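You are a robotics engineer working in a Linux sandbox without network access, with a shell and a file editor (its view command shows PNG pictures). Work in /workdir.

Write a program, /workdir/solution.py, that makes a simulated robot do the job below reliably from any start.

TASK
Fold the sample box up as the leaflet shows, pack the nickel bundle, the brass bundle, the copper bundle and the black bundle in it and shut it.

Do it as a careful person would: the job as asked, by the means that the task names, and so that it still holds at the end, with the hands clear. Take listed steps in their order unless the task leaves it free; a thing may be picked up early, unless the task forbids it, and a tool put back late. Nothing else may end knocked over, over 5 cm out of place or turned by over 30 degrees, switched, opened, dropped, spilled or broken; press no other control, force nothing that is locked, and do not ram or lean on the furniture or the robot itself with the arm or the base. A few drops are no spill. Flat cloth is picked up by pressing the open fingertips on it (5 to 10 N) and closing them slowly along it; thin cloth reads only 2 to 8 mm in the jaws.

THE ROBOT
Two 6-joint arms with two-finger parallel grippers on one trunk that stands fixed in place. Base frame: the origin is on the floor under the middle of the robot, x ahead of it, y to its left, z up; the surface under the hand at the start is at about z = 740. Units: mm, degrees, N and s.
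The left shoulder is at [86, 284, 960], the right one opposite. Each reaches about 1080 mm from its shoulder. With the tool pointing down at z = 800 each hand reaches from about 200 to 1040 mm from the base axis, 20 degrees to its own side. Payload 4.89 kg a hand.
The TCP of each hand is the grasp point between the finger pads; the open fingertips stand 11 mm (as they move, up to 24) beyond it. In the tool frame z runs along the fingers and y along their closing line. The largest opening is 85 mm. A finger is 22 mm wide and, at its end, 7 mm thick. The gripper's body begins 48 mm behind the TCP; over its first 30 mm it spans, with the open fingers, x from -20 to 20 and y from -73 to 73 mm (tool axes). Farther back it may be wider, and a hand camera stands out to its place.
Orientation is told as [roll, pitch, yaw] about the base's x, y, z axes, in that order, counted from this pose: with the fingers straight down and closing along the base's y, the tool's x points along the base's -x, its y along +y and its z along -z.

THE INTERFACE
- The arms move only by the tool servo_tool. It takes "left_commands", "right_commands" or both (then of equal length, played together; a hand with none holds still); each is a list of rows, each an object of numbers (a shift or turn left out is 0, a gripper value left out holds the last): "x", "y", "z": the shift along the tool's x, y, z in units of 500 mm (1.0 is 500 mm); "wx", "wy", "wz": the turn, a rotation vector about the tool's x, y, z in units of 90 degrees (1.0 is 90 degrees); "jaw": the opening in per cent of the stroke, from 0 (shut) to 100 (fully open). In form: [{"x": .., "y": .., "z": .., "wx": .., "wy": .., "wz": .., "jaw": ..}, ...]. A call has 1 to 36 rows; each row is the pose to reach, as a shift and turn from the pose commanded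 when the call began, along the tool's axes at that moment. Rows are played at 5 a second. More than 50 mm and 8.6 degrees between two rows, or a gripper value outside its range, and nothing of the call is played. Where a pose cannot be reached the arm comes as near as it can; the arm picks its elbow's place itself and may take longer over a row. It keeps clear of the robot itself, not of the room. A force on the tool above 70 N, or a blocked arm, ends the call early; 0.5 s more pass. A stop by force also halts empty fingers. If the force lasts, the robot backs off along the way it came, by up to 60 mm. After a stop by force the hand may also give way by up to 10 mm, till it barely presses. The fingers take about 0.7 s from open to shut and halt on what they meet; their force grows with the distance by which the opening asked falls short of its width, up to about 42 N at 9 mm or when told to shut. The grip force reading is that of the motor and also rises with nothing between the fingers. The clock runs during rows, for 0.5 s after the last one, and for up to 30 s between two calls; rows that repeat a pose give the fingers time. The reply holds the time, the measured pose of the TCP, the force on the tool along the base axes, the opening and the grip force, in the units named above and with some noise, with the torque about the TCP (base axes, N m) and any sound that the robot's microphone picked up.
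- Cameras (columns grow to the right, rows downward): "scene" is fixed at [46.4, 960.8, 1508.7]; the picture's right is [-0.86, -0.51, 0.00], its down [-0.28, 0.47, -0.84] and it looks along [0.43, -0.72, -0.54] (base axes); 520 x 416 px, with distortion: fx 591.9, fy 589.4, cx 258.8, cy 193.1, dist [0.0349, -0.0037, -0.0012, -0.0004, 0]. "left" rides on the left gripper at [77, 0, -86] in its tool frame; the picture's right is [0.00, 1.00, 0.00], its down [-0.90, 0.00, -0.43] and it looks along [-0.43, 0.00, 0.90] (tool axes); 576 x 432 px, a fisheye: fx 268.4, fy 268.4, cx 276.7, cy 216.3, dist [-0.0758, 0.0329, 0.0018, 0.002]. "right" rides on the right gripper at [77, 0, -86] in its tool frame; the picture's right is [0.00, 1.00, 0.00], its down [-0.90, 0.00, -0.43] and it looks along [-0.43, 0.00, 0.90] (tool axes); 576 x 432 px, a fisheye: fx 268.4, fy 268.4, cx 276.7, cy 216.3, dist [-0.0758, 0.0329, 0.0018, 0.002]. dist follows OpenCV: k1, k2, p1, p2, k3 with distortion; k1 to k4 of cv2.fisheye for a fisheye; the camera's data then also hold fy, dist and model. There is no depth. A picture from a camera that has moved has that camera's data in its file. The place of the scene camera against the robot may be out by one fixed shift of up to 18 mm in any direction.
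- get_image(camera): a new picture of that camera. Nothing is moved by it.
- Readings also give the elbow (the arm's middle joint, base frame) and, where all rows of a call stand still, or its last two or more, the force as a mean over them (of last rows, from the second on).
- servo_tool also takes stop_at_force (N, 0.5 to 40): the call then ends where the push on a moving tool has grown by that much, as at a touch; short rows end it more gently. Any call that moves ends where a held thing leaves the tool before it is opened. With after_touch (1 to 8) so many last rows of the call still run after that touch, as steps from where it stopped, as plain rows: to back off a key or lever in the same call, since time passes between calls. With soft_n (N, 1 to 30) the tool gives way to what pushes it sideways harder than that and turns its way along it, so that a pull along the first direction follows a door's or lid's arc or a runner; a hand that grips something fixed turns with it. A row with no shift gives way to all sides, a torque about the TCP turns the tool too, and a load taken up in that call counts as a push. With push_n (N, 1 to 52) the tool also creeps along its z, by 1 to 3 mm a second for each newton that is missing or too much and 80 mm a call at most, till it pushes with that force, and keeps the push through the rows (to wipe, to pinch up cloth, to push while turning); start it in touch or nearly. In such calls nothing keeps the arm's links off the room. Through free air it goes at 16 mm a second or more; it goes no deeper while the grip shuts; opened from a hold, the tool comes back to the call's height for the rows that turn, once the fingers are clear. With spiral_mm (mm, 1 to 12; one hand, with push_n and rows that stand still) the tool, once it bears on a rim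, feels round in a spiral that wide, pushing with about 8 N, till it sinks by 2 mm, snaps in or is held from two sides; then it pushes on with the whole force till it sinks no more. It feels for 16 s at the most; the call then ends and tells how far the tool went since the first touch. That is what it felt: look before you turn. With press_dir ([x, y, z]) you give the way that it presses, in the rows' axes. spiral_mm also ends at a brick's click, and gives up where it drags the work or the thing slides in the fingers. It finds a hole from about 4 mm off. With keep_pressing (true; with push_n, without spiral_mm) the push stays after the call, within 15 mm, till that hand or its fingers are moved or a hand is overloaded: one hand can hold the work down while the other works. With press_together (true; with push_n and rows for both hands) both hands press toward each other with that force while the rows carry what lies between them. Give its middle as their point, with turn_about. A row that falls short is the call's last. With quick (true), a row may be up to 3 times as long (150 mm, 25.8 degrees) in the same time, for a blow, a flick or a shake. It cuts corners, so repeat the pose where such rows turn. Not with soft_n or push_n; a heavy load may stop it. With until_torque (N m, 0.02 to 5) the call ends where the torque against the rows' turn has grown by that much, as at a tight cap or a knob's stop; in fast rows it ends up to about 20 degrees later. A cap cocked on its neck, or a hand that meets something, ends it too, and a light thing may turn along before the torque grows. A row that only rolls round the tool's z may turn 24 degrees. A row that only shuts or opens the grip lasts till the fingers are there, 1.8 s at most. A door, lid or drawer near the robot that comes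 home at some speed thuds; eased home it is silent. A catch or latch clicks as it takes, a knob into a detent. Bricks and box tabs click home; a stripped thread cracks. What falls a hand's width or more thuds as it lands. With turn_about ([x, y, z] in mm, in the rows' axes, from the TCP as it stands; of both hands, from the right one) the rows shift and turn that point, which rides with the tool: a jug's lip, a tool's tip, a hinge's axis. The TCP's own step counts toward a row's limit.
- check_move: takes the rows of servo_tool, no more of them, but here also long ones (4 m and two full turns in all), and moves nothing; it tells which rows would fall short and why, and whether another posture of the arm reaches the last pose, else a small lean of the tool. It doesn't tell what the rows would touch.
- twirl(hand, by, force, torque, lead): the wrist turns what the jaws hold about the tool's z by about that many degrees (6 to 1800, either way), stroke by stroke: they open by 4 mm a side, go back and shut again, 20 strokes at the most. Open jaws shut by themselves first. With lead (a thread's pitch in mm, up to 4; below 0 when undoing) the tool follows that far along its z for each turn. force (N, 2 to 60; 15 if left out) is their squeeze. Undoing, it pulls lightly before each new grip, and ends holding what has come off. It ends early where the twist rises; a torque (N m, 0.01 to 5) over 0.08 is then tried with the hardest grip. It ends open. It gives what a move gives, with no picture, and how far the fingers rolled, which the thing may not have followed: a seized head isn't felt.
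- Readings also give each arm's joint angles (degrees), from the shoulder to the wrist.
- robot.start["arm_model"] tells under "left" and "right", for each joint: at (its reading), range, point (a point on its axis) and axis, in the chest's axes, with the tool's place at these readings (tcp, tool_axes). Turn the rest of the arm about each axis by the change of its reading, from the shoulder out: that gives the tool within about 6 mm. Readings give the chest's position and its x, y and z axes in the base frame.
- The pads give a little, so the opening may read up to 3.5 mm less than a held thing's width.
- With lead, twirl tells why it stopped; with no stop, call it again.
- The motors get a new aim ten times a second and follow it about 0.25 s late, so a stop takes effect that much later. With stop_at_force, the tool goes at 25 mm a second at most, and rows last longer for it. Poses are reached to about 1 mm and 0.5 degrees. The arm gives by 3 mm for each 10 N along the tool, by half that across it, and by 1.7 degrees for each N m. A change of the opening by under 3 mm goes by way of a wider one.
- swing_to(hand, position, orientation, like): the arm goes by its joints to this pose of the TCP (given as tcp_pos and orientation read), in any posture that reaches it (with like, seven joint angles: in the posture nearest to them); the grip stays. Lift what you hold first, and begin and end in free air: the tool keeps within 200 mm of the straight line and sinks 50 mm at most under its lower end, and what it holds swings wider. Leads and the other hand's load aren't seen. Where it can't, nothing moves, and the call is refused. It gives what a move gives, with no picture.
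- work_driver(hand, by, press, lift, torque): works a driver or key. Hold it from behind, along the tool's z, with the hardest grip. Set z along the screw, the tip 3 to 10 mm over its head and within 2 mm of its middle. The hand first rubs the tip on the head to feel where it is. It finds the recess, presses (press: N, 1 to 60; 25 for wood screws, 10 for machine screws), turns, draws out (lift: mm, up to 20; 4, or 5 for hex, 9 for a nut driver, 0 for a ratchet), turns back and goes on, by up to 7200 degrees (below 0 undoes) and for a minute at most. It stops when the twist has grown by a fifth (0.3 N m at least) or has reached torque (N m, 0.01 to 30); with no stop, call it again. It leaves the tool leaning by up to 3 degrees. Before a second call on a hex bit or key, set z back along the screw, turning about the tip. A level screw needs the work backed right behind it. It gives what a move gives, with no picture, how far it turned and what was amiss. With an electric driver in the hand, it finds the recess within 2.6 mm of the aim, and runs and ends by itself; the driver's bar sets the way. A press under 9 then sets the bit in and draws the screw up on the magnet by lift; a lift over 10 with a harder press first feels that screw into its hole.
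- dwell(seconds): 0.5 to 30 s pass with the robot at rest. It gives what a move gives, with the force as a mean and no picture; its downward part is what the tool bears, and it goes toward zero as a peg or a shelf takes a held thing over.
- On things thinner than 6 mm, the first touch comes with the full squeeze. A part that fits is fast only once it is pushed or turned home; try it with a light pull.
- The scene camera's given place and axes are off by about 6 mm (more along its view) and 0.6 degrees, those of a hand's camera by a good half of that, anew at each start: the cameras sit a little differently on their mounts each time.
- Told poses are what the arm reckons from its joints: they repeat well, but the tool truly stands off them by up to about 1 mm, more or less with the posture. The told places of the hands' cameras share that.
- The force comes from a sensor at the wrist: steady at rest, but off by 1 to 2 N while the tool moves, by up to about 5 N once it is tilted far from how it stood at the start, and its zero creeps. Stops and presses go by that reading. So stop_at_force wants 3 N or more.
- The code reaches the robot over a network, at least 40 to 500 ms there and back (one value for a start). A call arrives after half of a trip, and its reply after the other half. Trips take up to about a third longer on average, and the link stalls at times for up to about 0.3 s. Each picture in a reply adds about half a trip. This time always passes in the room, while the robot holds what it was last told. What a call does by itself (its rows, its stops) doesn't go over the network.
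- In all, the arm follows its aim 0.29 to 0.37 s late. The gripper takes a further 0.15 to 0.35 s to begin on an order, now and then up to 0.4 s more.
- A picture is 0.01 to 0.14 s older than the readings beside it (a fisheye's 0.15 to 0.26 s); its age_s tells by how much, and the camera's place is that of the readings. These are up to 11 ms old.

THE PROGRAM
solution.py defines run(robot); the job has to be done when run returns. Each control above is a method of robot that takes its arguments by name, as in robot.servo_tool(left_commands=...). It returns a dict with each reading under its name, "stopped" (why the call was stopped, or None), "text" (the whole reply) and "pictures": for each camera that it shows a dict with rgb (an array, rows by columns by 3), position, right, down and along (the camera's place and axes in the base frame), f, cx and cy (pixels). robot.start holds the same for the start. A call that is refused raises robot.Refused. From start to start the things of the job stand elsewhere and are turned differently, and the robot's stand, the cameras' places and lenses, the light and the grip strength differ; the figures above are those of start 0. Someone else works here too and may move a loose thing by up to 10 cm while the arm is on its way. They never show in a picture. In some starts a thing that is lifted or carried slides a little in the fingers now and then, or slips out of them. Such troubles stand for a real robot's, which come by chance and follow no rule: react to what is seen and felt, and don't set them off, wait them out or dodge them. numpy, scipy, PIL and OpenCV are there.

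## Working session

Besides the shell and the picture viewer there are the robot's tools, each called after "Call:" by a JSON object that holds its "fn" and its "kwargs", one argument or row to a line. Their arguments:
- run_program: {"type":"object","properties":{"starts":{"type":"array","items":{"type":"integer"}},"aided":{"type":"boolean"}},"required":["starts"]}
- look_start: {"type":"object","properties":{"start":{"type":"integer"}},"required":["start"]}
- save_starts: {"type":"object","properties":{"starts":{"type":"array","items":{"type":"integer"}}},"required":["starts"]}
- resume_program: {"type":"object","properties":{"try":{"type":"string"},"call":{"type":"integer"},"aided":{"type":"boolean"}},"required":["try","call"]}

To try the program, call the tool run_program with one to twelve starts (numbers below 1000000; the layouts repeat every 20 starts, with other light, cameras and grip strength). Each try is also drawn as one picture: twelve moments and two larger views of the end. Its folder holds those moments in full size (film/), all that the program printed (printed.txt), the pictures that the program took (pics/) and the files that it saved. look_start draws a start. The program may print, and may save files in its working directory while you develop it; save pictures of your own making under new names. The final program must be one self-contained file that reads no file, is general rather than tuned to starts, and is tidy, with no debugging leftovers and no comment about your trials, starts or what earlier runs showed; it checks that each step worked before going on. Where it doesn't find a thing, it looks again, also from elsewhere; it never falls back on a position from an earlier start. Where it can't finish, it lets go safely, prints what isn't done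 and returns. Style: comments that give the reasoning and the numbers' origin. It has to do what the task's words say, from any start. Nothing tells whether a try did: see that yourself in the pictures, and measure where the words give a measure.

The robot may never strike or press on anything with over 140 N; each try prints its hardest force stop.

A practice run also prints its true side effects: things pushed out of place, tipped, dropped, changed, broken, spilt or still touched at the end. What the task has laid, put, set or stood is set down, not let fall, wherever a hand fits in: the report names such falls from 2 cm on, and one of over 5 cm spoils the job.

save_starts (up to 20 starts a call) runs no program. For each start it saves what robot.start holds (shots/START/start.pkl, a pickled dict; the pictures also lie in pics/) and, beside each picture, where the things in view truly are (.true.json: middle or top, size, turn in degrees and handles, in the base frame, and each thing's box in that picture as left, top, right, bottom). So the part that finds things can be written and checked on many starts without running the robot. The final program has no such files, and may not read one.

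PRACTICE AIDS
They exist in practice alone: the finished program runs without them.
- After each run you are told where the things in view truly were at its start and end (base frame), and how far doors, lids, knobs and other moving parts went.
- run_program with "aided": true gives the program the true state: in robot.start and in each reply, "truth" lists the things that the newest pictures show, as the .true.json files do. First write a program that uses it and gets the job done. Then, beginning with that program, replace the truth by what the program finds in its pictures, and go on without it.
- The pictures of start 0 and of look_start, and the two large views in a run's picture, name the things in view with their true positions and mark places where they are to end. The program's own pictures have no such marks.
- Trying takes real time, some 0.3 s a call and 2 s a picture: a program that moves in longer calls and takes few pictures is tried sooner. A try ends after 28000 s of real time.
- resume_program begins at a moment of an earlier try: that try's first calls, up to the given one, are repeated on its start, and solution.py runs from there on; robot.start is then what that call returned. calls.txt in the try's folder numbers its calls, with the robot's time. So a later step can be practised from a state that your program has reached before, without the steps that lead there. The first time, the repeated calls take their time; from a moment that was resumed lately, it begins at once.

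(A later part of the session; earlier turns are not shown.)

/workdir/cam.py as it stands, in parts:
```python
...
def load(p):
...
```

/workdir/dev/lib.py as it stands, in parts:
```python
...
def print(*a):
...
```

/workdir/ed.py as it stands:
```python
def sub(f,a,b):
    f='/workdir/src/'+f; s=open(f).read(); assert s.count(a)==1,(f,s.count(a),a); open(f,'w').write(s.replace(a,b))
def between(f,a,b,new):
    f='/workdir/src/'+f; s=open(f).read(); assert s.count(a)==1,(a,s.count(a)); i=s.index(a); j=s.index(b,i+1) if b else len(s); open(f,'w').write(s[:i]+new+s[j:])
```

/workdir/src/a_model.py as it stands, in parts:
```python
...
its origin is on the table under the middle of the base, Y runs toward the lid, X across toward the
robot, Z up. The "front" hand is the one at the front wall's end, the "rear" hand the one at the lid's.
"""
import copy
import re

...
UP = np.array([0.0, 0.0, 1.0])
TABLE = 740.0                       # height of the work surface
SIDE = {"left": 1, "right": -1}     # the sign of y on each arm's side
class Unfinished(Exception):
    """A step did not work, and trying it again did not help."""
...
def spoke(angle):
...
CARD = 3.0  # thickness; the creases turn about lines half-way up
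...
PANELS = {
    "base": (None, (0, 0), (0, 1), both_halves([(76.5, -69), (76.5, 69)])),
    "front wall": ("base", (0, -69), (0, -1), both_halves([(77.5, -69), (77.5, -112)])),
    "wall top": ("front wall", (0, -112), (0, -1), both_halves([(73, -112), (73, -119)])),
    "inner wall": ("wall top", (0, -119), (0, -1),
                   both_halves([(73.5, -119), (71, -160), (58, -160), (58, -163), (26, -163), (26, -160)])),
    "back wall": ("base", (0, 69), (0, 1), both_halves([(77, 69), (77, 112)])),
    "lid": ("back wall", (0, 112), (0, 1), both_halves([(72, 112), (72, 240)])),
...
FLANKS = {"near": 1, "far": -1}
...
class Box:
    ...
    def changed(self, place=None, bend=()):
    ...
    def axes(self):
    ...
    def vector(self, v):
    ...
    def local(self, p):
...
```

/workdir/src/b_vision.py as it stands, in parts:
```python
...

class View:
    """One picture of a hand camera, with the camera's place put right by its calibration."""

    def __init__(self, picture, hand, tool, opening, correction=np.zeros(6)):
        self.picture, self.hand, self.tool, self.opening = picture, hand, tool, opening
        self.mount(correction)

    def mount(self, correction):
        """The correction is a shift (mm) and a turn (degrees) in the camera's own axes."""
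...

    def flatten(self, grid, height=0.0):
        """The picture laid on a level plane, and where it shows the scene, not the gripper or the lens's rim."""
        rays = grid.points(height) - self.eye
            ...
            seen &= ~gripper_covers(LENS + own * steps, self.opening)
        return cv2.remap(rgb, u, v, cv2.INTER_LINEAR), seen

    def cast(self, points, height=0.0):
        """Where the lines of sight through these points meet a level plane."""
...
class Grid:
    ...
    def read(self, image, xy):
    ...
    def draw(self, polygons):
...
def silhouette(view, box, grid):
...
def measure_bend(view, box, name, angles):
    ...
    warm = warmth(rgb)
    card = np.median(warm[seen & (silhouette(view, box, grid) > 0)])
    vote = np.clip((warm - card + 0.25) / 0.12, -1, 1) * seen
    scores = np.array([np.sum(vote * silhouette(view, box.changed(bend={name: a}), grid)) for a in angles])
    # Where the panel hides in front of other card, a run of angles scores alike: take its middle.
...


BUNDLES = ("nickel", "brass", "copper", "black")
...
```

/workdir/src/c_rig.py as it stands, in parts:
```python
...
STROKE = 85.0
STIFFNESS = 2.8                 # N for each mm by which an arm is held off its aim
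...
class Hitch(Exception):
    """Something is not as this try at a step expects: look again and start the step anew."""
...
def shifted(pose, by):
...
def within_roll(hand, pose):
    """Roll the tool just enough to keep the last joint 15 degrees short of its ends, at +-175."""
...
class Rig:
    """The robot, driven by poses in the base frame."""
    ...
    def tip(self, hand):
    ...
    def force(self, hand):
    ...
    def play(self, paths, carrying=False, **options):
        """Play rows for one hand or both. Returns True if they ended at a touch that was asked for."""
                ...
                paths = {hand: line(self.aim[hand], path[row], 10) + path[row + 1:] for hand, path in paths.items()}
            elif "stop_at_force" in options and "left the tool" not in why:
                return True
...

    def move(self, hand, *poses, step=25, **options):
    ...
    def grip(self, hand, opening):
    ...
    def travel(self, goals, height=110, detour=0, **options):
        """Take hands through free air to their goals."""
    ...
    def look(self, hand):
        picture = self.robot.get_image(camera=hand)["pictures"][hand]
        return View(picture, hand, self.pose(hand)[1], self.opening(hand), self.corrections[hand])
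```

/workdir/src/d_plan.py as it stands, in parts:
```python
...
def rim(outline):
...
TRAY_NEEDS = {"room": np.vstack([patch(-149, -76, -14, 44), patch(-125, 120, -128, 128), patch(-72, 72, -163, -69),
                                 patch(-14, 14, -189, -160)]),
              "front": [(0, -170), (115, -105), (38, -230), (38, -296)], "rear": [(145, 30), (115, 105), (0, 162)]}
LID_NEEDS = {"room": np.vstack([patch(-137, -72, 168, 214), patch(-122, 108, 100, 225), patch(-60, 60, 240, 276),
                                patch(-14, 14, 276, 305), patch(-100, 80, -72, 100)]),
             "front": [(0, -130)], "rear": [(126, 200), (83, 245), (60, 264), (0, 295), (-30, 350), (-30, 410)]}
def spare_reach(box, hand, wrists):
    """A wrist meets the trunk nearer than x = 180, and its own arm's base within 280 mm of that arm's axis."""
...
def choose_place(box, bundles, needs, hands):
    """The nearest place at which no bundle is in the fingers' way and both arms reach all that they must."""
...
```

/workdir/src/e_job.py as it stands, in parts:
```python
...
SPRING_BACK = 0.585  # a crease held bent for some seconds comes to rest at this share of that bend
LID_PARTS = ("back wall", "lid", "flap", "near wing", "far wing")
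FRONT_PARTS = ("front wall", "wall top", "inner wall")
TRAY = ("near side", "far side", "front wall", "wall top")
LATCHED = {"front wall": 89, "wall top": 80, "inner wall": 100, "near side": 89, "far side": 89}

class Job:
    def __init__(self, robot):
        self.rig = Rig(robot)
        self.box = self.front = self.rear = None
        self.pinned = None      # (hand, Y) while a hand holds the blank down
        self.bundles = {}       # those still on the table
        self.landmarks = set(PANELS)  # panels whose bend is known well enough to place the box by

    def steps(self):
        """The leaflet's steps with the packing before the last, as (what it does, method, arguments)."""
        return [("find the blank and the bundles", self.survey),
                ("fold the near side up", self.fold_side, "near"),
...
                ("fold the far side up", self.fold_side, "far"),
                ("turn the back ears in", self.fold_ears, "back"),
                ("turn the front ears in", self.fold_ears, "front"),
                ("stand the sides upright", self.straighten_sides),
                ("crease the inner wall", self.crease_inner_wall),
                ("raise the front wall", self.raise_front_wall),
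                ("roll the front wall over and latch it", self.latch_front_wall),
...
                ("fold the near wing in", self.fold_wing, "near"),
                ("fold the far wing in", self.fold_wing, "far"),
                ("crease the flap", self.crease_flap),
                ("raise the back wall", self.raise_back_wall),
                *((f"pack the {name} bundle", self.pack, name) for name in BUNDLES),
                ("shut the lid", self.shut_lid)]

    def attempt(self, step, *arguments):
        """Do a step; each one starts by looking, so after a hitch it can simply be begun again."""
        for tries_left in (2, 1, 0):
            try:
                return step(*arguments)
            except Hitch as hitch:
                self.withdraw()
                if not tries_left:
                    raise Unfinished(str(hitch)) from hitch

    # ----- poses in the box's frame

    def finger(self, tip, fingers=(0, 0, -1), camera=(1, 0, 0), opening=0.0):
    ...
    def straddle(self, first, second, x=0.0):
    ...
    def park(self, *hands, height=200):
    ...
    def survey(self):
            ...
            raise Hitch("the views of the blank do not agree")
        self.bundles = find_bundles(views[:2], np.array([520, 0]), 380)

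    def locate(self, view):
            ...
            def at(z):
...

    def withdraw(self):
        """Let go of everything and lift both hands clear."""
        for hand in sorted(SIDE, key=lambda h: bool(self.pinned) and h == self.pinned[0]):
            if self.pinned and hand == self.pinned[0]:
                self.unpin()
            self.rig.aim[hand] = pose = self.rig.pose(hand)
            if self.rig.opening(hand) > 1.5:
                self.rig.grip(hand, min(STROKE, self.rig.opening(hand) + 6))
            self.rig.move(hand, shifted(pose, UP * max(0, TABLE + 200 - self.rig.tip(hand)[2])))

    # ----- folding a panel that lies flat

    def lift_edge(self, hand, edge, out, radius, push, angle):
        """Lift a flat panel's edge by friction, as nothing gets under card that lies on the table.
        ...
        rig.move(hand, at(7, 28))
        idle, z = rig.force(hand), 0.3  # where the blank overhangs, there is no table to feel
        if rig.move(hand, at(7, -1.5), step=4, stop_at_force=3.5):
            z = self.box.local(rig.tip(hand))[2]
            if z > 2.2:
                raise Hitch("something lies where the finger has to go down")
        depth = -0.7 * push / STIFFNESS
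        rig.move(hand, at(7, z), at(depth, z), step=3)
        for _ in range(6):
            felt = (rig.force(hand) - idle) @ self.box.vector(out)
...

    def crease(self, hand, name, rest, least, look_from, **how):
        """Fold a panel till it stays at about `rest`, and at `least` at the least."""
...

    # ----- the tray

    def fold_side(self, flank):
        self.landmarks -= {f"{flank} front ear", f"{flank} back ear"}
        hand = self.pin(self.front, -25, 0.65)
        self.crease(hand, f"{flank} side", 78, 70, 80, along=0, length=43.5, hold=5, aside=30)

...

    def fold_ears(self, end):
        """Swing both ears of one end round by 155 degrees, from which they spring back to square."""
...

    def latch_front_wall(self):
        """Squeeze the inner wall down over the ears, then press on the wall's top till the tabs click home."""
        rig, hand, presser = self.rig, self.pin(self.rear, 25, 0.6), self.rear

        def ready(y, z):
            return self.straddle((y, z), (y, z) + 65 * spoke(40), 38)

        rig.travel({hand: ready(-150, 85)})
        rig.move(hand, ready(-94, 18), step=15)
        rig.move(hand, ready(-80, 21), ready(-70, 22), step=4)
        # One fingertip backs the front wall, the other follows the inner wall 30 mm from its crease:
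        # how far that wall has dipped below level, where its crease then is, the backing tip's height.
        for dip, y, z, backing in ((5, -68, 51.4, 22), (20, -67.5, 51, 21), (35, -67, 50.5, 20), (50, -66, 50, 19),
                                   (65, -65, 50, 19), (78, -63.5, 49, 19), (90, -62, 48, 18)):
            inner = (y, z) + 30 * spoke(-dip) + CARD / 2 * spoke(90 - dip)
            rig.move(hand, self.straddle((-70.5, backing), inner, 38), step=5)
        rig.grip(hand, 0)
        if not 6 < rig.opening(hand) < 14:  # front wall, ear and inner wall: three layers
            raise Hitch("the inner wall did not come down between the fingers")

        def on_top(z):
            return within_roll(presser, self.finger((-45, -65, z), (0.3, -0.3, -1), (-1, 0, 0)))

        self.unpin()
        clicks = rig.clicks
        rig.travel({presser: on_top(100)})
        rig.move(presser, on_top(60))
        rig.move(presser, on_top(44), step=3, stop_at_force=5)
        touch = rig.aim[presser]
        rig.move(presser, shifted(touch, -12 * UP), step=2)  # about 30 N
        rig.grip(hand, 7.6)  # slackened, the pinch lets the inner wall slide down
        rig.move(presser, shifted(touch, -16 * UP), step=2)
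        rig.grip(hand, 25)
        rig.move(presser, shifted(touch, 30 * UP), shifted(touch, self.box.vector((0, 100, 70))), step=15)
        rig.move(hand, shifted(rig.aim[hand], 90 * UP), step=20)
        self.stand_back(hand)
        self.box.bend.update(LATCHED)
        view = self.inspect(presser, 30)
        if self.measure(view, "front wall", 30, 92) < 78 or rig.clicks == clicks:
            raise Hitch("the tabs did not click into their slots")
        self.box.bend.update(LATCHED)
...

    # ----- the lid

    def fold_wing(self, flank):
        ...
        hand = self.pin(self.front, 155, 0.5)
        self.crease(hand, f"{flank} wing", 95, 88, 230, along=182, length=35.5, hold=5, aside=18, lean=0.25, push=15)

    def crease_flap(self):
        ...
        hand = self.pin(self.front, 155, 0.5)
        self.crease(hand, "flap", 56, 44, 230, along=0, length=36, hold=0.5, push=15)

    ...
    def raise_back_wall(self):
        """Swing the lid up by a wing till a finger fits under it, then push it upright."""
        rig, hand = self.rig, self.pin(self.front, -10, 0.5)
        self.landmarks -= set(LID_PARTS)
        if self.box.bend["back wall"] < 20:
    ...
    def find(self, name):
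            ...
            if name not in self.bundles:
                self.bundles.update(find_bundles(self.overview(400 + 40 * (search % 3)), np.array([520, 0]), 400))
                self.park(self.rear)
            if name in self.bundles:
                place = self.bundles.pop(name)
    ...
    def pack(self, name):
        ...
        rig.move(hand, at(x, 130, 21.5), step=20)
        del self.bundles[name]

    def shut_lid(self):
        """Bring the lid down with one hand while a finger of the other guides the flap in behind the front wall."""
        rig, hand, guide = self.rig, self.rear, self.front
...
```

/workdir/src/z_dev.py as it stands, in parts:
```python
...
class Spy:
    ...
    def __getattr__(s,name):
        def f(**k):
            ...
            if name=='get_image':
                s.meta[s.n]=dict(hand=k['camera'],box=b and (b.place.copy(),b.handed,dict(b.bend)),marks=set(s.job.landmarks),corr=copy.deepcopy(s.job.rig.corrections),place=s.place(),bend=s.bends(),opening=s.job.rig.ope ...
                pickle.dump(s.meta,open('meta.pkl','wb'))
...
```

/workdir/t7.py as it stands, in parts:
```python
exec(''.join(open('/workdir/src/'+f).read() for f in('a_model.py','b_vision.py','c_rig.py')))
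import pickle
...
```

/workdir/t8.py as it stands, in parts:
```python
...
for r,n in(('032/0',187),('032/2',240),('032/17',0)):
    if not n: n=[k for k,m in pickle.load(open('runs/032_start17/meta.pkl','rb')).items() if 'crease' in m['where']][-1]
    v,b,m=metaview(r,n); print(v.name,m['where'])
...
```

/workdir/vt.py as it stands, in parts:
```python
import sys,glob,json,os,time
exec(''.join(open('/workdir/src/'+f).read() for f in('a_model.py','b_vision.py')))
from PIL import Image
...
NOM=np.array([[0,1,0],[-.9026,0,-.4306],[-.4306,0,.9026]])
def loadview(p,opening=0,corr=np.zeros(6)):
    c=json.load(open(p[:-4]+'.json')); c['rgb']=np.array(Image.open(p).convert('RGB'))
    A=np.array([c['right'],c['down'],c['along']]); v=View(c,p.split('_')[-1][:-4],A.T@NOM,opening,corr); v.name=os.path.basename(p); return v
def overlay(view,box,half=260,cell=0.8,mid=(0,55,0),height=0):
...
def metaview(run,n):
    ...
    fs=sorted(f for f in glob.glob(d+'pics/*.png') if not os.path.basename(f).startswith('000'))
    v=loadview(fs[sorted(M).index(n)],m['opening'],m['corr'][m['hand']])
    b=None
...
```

View /workdir/pics/t.png

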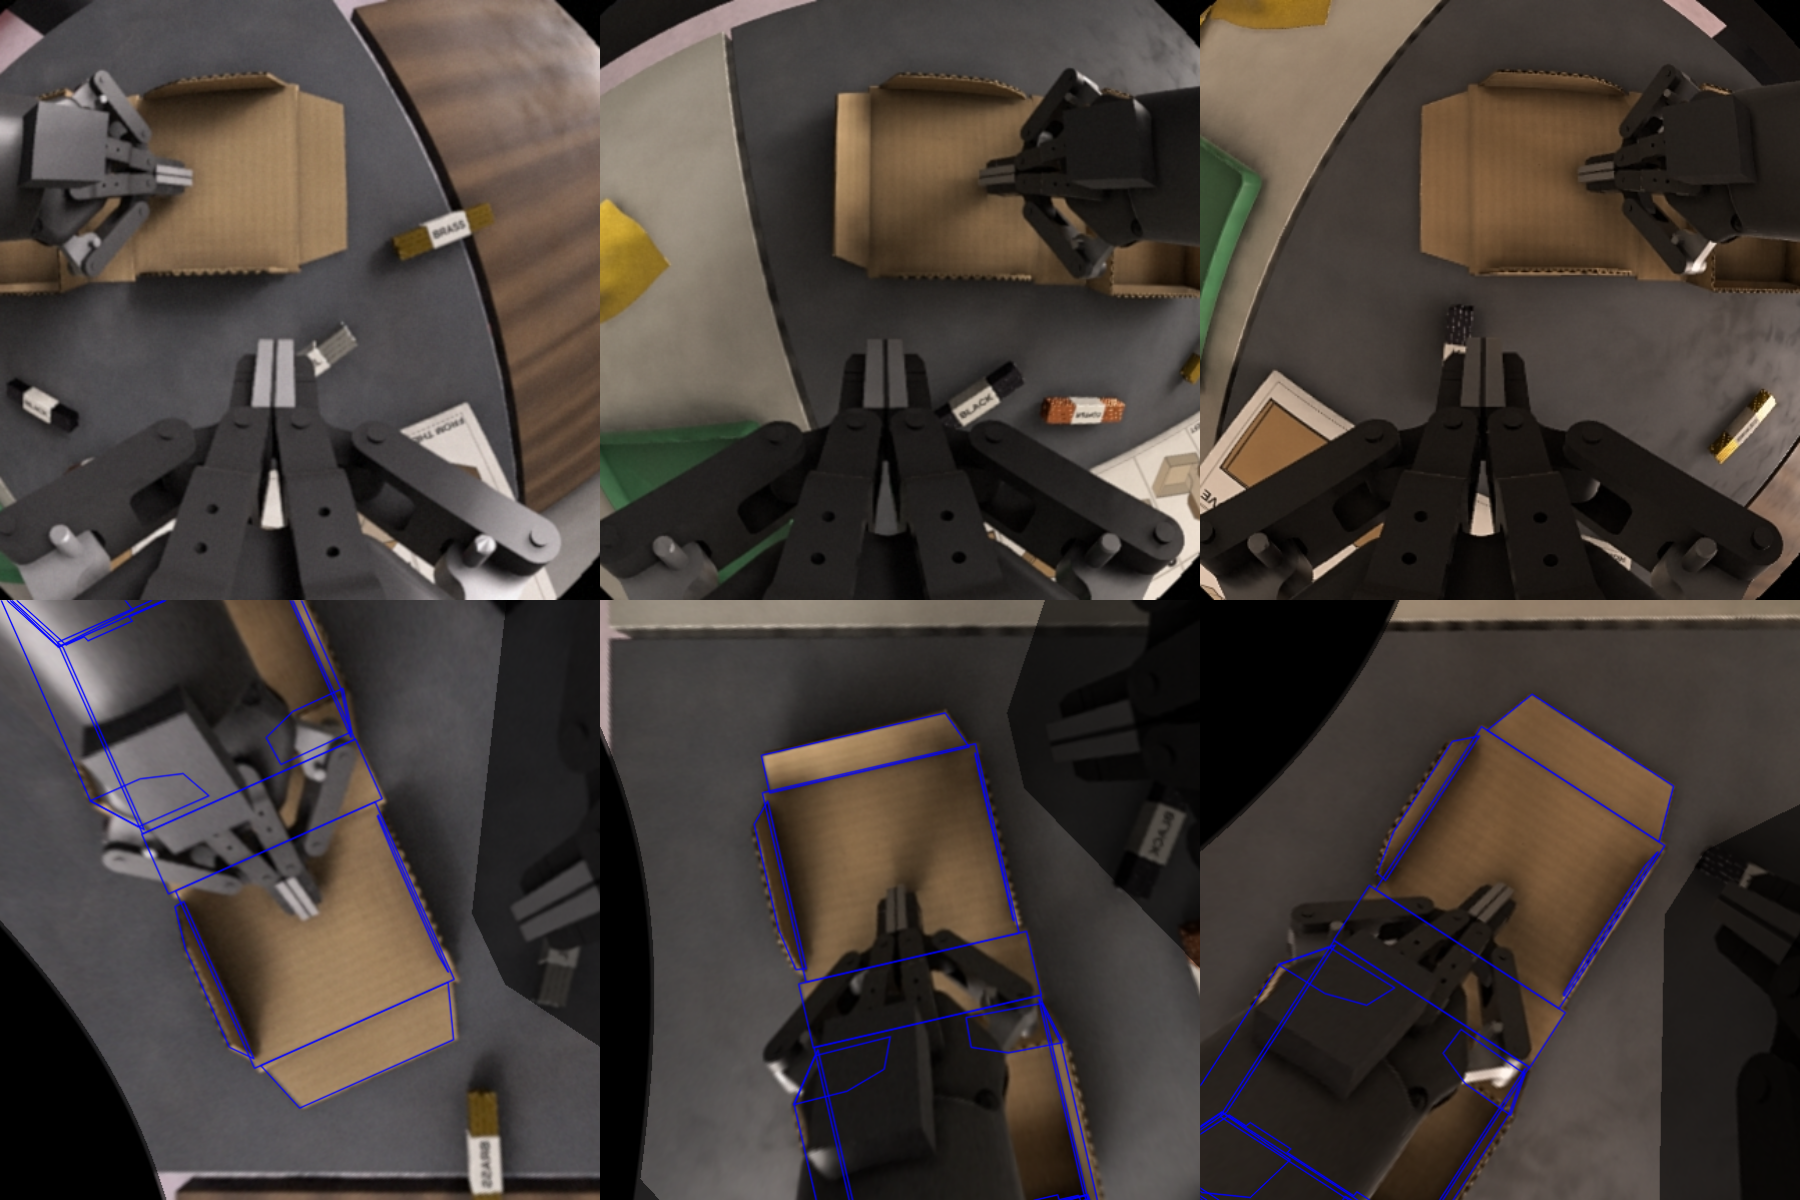

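```bash
cd /workdir && python - <<'E'
from ed import *
f='b_vision.py'
sub(f,'''class View:
    """One picture of a hand camera, with the camera's place put right by its calibration."""

    def __init__(self, picture, hand, tool, opening, correction=np.zeros(6)):
        self.picture, self.hand, self.tool, self.opening = picture, hand, tool, opening
        self.mount(correction)
''','''# Corners of a hull round a whole hand, from the fingertips by the body and the camera to the wrist (tool frame).
HAND_HULL = np.array([(x, y * sign, z) for xs, y, z in (((-14, 14), 12, 27), ((-22, 22), 75, -45), ((-40, 105), 40, -85),
                                                        ((-55, 55), 55, -290)) for x in xs for sign in (-1, 1)])


class View:
    """One picture of a hand camera, with the camera's place put right by its calibration."""

    def __init__(self, picture, hand, poses, opening, correction):
        self.picture, self.hand, self.tool, self.opening = picture, hand, poses[hand][1], opening
        self.other_hand = next(at + HAND_HULL @ axes.T for name, (at, axes, _) in poses.items() if name != hand)
        self.mount(correction)
''')
sub(f,'''not the gripper or the lens's rim."""''','''not a hand or the lens's rim."""''')
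sub(f,'''        return cv2.remap(rgb, u, v, cv2.INTER_LINEAR), seen
''','''        seen &= grid.draw([cv2.convexHull(np.float32(self.cast(self.other_hand, height)))[:, 0]]) == 0
        return cv2.remap(rgb, u, v, cv2.INTER_LINEAR), seen
''')
sub(f,'''    card = np.median(warm[seen & (silhouette(view, box, grid) > 0)])
    vote = np.clip((warm - card + 0.25) / 0.12, -1, 1) * seen
''','''    round_about = cv2.dilate(silhouette(view, box, grid), np.ones((41, 41))) > silhouette(view, box, grid)
    vote = np.clip((warm - np.percentile(warm[seen & round_about], 35) - 0.25) / 0.12, -1, 1) * seen
''')
f='c_rig.py'
sub(f,"View(picture, hand, self.pose(hand)[1], self.opening(hand)","View(picture, hand, {h: self.pose(h) for h in SIDE}, self.opening(hand)")
sub(f,'''elif "stop_at_force" in options and "left the tool" not in why:''','''elif "as much as was asked" in why:''')
f='e_job.py'
sub(f,'''        idle, z = rig.force(hand), 0.3  # where the blank overhangs, there is no table to feel
        if rig.move(hand, at(7, -1.5), step=4, stop_at_force=3.5):
            z = self.box.local(rig.tip(hand))[2]
            if z > 2.2:
                raise Hitch("something lies where the finger has to go down")
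        depth = -0.7 * push / STIFFNESS
        rig.move(hand, at(7, z), at(depth, z), step=3)
''','''        idle, z = rig.force(hand), 0.9  # the tips just miss the table and cover 2 mm of the card's edge
        if rig.play({hand: [at(7, h) for h in (23, 18, 13, 8, 5, 3.5, 2.2, z)]}, stop_at_force=5):
            raise Hitch("something lies where the finger has to go down")
        depth = -0.7 * push / STIFFNESS
        rig.move(hand, at(depth, z), step=3)
''')
between(f,'    def crease(self','    # ----- the tray','''    def crease(self, hand, name, rest, look_from, **how):
        """Fold a panel so that it stays at `rest`, and look whether it does."""
        self.fold(hand, name, peak=rest / SPRING_BACK + 4, **how)  # the arm gives by about 4 degrees
        if self.measure(self.inspect(hand, look_from), name) < rest - 14:
            raise Hitch(f"the {name} does not stay folded")

''')
sub(f,'78, 70, 80, along','78, 80, along'); sub(f,'95, 88, 230, along','95, 230, along'); sub(f,'56, 44, 230, along','56, 230, along')
between(f,'    def latch_front_wall','    # ----- the lid','''    def latch_front_wall(self):
        """Squeeze the inner wall down over the ears, then press on the wall's top till the tabs click home."""
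        rig, hand, presser = self.rig, self.pin(self.rear, 25, 0.6), self.rear

        def ready(y, z):
            return self.straddle((y, z), (y, z) + 65 * spoke(40), 38)

        # One fingertip backs the front wall, the other follows the inner wall 30 mm from its crease. Listed are
        # how far that wall has dipped below level, where its crease then is, and the backing tip's height.
        squeeze = [self.straddle((-70.5, backing), (y, z) + 30 * spoke(-dip) + CARD / 2 * spoke(90 - dip), 38)
                   for dip, y, z, backing in ((5, -68, 51.4, 22), (20, -67.5, 51, 21), (35, -67, 50.5, 20), (50, -66, 50, 19),
                                              (65, -65, 50, 19), (78, -63.5, 49, 19), (90, -62, 48, 18))]
        rig.travel({hand: ready(-150, 85)})
        rig.move(hand, ready(-94, 18), step=15)
        rig.move(hand, ready(-80, 21), ready(-70, 22), step=4)
        for pose in squeeze:
            rig.move(hand, pose, step=5)
        rig.grip(hand, 0)
        # Front wall, ear and inner wall make three layers between the fingers.
        if not (6 < rig.opening(hand) < 14 and self.press_tabs_home(hand, presser)):
            rig.move(hand, *squeeze[::-1], ready(-70, 22), ready(-94, 18), step=5)  # back the way it came, or it hooks
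            rig.move(hand, ready(-150, 85), step=15)
            raise Hitch("the tabs did not click into their slots")
        rig.grip(hand, 25)
        rig.move(hand, shifted(rig.aim[hand], 90 * UP), step=20)
        self.stand_back(hand)
        self.box.bend.update(LATCHED)
        if self.measure(self.inspect(presser, 30), "front wall", 30, 92) < 72:
            raise Hitch("the front wall has come undone")
        self.box.bend.update(LATCHED)
        self.landmarks |= set(TRAY)

    def press_tabs_home(self, pincher, presser):
        """Press the pinched inner wall down its last 3 mm. Returns whether the tabs clicked.

        Bending the 7 mm strip on top takes some 35 N. The pinch holds the tabs over their slots but also
        brakes the wall, so it pulls downward and is slackened step by step, which sweeps the tabs across the slots.
        """
        def on_top(z):
            return within_roll(presser, self.finger((-45, -65, z), (0.3, -0.3, -1), (-1, 0, 0)))

        rig, clicks, pinch = self.rig, self.rig.clicks, self.rig.aim[pincher]
        self.unpin()
        rig.travel({presser: on_top(100)})
        rig.move(presser, on_top(60))
        rig.move(presser, on_top(44), step=3, stop_at_force=5)
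        touch = rig.aim[presser]
        for depth in (17, 19, 21):
            rig.move(presser, shifted(touch, -depth * UP), step=2)
            for opening in (4.4, 7.6, 11):
                if rig.clicks == clicks:
                    rig.play({pincher: [(pinch[0] - 5 * UP, pinch[1], opening)] * 4})
            if rig.clicks > clicks:
                break
            rig.move(presser, touch, step=4)
            rig.move(pincher, (*pinch[:2], 0))
        rig.move(presser, touch, step=4)
        rig.move(presser, shifted(touch, 30 * UP), shifted(touch, self.box.vector((0, 100, 70))), step=15)
        return rig.clicks > clicks

''')
between(f,'    def withdraw','    # ----- folding a panel that','''    def withdraw(self):
        """Let go of everything and lift both hands clear, the one that holds the blank down last."""
        holder = self.pinned and self.pinned[0]
        for hand in sorted(SIDE, key=lambda h: h == holder):
            with contextlib.suppress(Hitch):
                if hand == holder:
                    self.unpin()
                self.rig.aim[hand] = pose = self.rig.pose(hand)
                if self.rig.opening(hand) > 1.5:
                    self.rig.grip(hand, min(STROKE, self.rig.opening(hand) + 20))
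                self.rig.move(hand, shifted(pose, UP * max(0, TABLE + 200 - self.rig.tip(hand)[2])), step=15)

''')
sub('a_model.py','import copy\n','import contextlib\nimport copy\n')
sub('z_dev.py',"dict(hand=k['camera'],","dict(hand=k['camera'],poses={h:s.job.rig.pose(h) for h in SIDE},")
E
python - <<'E'
s=open('/workdir/vt.py').read()
s=s.replace("def loadview(p,opening=0,corr=np.zeros(6)):","def loadview(p,opening=0,corr=np.zeros(6),poses=None):").replace("v=View(c,p.split('_')[-1][:-4],A.T@NOM,opening,corr)","h=p.split('_')[-1][:-4]; v=View(c,h,poses or {h:(0,A.T@NOM,0),'o':(np.array([-900,0,800.]),np.eye(3),0)},opening,corr)").replace("m['corr'][m['hand']])","m['corr'][m['hand']],m.get('poses'))")
open('/workdir/vt.py','w').write(s)
E
cat > t9.py <<'E'
from vt import *
for r in sys.argv[1:]:
  for d in glob.glob('runs/%s_start*'%r):
    run=r+'/'+d.split('start')[1]; M=pickle.load(open(d+'/meta.pkl','rb')); o=run; seen=set()
    for n,m in M.items():
        w=m['where']; names={'fold_side':['near side','far side'],'fold_wing':['near wing','far wing'],'crease_flap':['flap'],'crease_inner_wall':['inner wall'],'raise_front_wall':['front wall'],'latch_front_wall':['front wall'],'raise_back_wall':['back wall']}
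        k=[x for x in w if x in names]
        if not k or 'pin' in w: continue
        v,b,m=metaview(run,n); t=truebox(b,m)
        for nm in names[k[0]]:
            if (nm,round(t.bend[nm]/8)) in seen: continue
            seen.add((nm,round(t.bend[nm]/8)))
            o+=' %s %.0f/%.0f'%(''.join(x[0] for x in nm.split()),measure_bend(v,b.changed(t.place),nm,np.arange(0,113,2)),t.bend[nm])
    print(o)
E
python t9.py 032
```

```text
032/2 ns 82/79 fs 2/0 fs 79/78 iw 83/86 fw 48/50 fw 90/89 nw 102/97 fw 23/0 fw 104/96 f 54/53
032/14 ns 80/78 fs 0/0 fs 78/78 iw 82/86 fw 47/50 fw 112/91
032/17 ns 82/78 fs 4/0 fs 80/79 iw 82/85 fw 48/50 fw 34/52 fw 88/89 nw 102/96 fw 19/0 fw 103/96
032/5 ns 82/78 fs 5/0 fs 78/79 iw 84/86 fw 106/50 fw 87/89
032/0 ns 82/78 fs 5/0 fs 76/79 iw 84/86 fw 52/51 fw 90/90 nw 100/98 fw 8/0 fw 92/97
032/3 ns 80/79 fs 2/0 fs 80/78 iw 82/86 fw 48/50 fw 30/52 fw 88/90 nw 100/96 fw 20/0 fw 105/96 f 55/52
```

```bash
cd /workdir && python - <<'E'
from ed import *
f='e_job.py'
between(f,'class Job:','    # ----- poses in the box','''class Job:
    def __init__(self, robot):
        self.rig = Rig(robot)
        self.box = self.front = self.rear = None
        self.landmarks = set(PANELS)  # panels whose bend is known well enough to place the box by
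        self.flanks = list(FLANKS)    # in the order in which the sides are folded
        self.needs = None             # what the folding in hand asks of the box's place
        self.pinned = None            # (hand, Y) while a hand holds the blank down
        self.bundles = {}             # where those lie that are still to be packed
        self.packed = []

    def steps(self):
        """The leaflet's steps with the packing before the last, as (what it does, method, arguments)."""
        return [("find the blank and the bundles", self.survey),
                ("fold one side up", self.fold_side, 0),
                ("slide the blank to where there is room", self.make_room, TRAY_NEEDS),
                ("fold the other side up", self.fold_side, 1),
                ("turn the back ears in", self.fold_ears, "back"),
                ("turn the front ears in", self.fold_ears, "front"),
                ("stand the sides upright", self.straighten_sides),
                ("crease the inner wall", self.crease_inner_wall),
                ("raise the front wall", self.raise_front_wall),
                ("roll the front wall over and latch it", self.latch_front_wall),
                ("slide the box to where there is room", self.make_room, LID_NEEDS),
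                ("fold the near wing in", self.fold_wing, "near"),
                ("fold the far wing in", self.fold_wing, "far"),
                ("crease the flap", self.crease_flap),
                ("raise the back wall", self.raise_back_wall),
                *((f"pack the {name} bundle", self.pack, name) for name in BUNDLES),
                ("shut the lid", self.shut_lid)]

    def attempt(self, step, *arguments):
        """Do a step. After a hitch: let go, see where everything is by now, and begin the step again."""
        for tries in range(1, 5):
            try:
                if tries > 1 and step != self.survey:
                    self.take_stock()
                    if self.needs:
                        self.make_room(self.needs)
                return step(*arguments)
            except Hitch as hitch:
                self.withdraw()
                if tries == 4:
                    raise Unfinished(str(hitch)) from hitch

''')
sub(f,'''        self.bundles = find_bundles(views[:2], np.array([520, 0]), 380)
''','''        self.list_bundles(views[:2])

    def list_bundles(self, views):
        self.bundles.update({name: place for name, place in find_bundles(views, np.array([520, 0]), 400).items()
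                             if name not in self.packed})

    def take_stock(self, x=400):
        """Look over the whole table again: somebody may have moved the box or a bundle."""
        views = self.overview(x)
        self.list_bundles(views)
        self.locate(views[0] if self.box.place[1] > 0 else views[1])
        self.park(*SIDE)
''')
between(f,'    def fold_side(','    def fold_ears(','''    def fold_side(self, which):
        """The near side comes first, as no bundle lies there, unless it is too near the robot to be reached."""
        if which == 0:
            self.flanks = list(FLANKS)[::1 if spare_reach(self.box, self.rear, [(139, 30)]) > 0 else -1]
        flank = self.flanks[which]
        self.landmarks -= {f"{flank} front ear", f"{flank} back ear"}
        hand = self.pin(self.front, -25, 0.65)
        self.crease(hand, f"{flank} side", 78, 80, along=0, length=43.5, hold=5, aside=30)

    def make_room(self, needs):
        """Slide the box, by the side that was folded first, to where the bundles and the trunk are out of the way."""
        self.needs, hand, rig = needs, self.rear, self.rig
        goal = choose_place(self.box, self.bundles, needs, {"front": self.front, "rear": self.rear})
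        if np.all(goal == self.box.place):
            return
        self.unpin()
        self.stand_back(self.front)
        start, x = self.box.place, FLANKS[self.flanks[0]] * (76.5 + 24 * spoke(self.box.bend[f"{self.flanks[0]} side"])[0])

        def at(z, opening):
            return self.finger((x, 0, z), camera=(0, 1, 0), opening=opening)

        rig.travel({hand: at(110, 36)})
        rig.move(hand, at(55, 36))
        if rig.move(hand, at(20, 36), stop_at_force=5):
            raise Hitch("the fingers met the side instead of passing it")
        rig.grip(hand, 0)
        if rig.opening(hand) < 0.8:
            raise Hitch("the fingers missed the side")
        rows = []
        for self.box.place in np.linspace(start, goal, int(np.linalg.norm(goal - start) / 3) + 2):
            rows.append(at(20, 0))
        rig.play({hand: rows})
        rig.grip(hand, 30)
        rig.move(hand, at(110, 30))
        self.inspect(hand, 60)
        if np.linalg.norm(self.box.place - goal) > 10:
            raise Hitch("the box did not slide as far as it had to")

''')
sub(f,'''        rig, hand = self.rig, self.pin(self.front, -10, 0.5)
''','''        rig, hand, self.needs = self.rig, self.pin(self.front, -10, 0.5), None
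''')
sub(f,'''                self.bundles.update(find_bundles(self.overview(400 + 40 * (search % 3)), np.array([520, 0]), 400))
                self.park(self.rear)
''','''                self.take_stock(400 + 40 * (search % 3))
''')
sub(f,'''        del self.bundles[name]
''','''        del self.bundles[name]
        self.packed.append(name)
        rig.look(hand)
''')
E
./mk && python fake.py | tail -4
```

```text
== step 19 call 279 shut the lid  [621s/3]
== DONE [675s/3]
== end {} []
```

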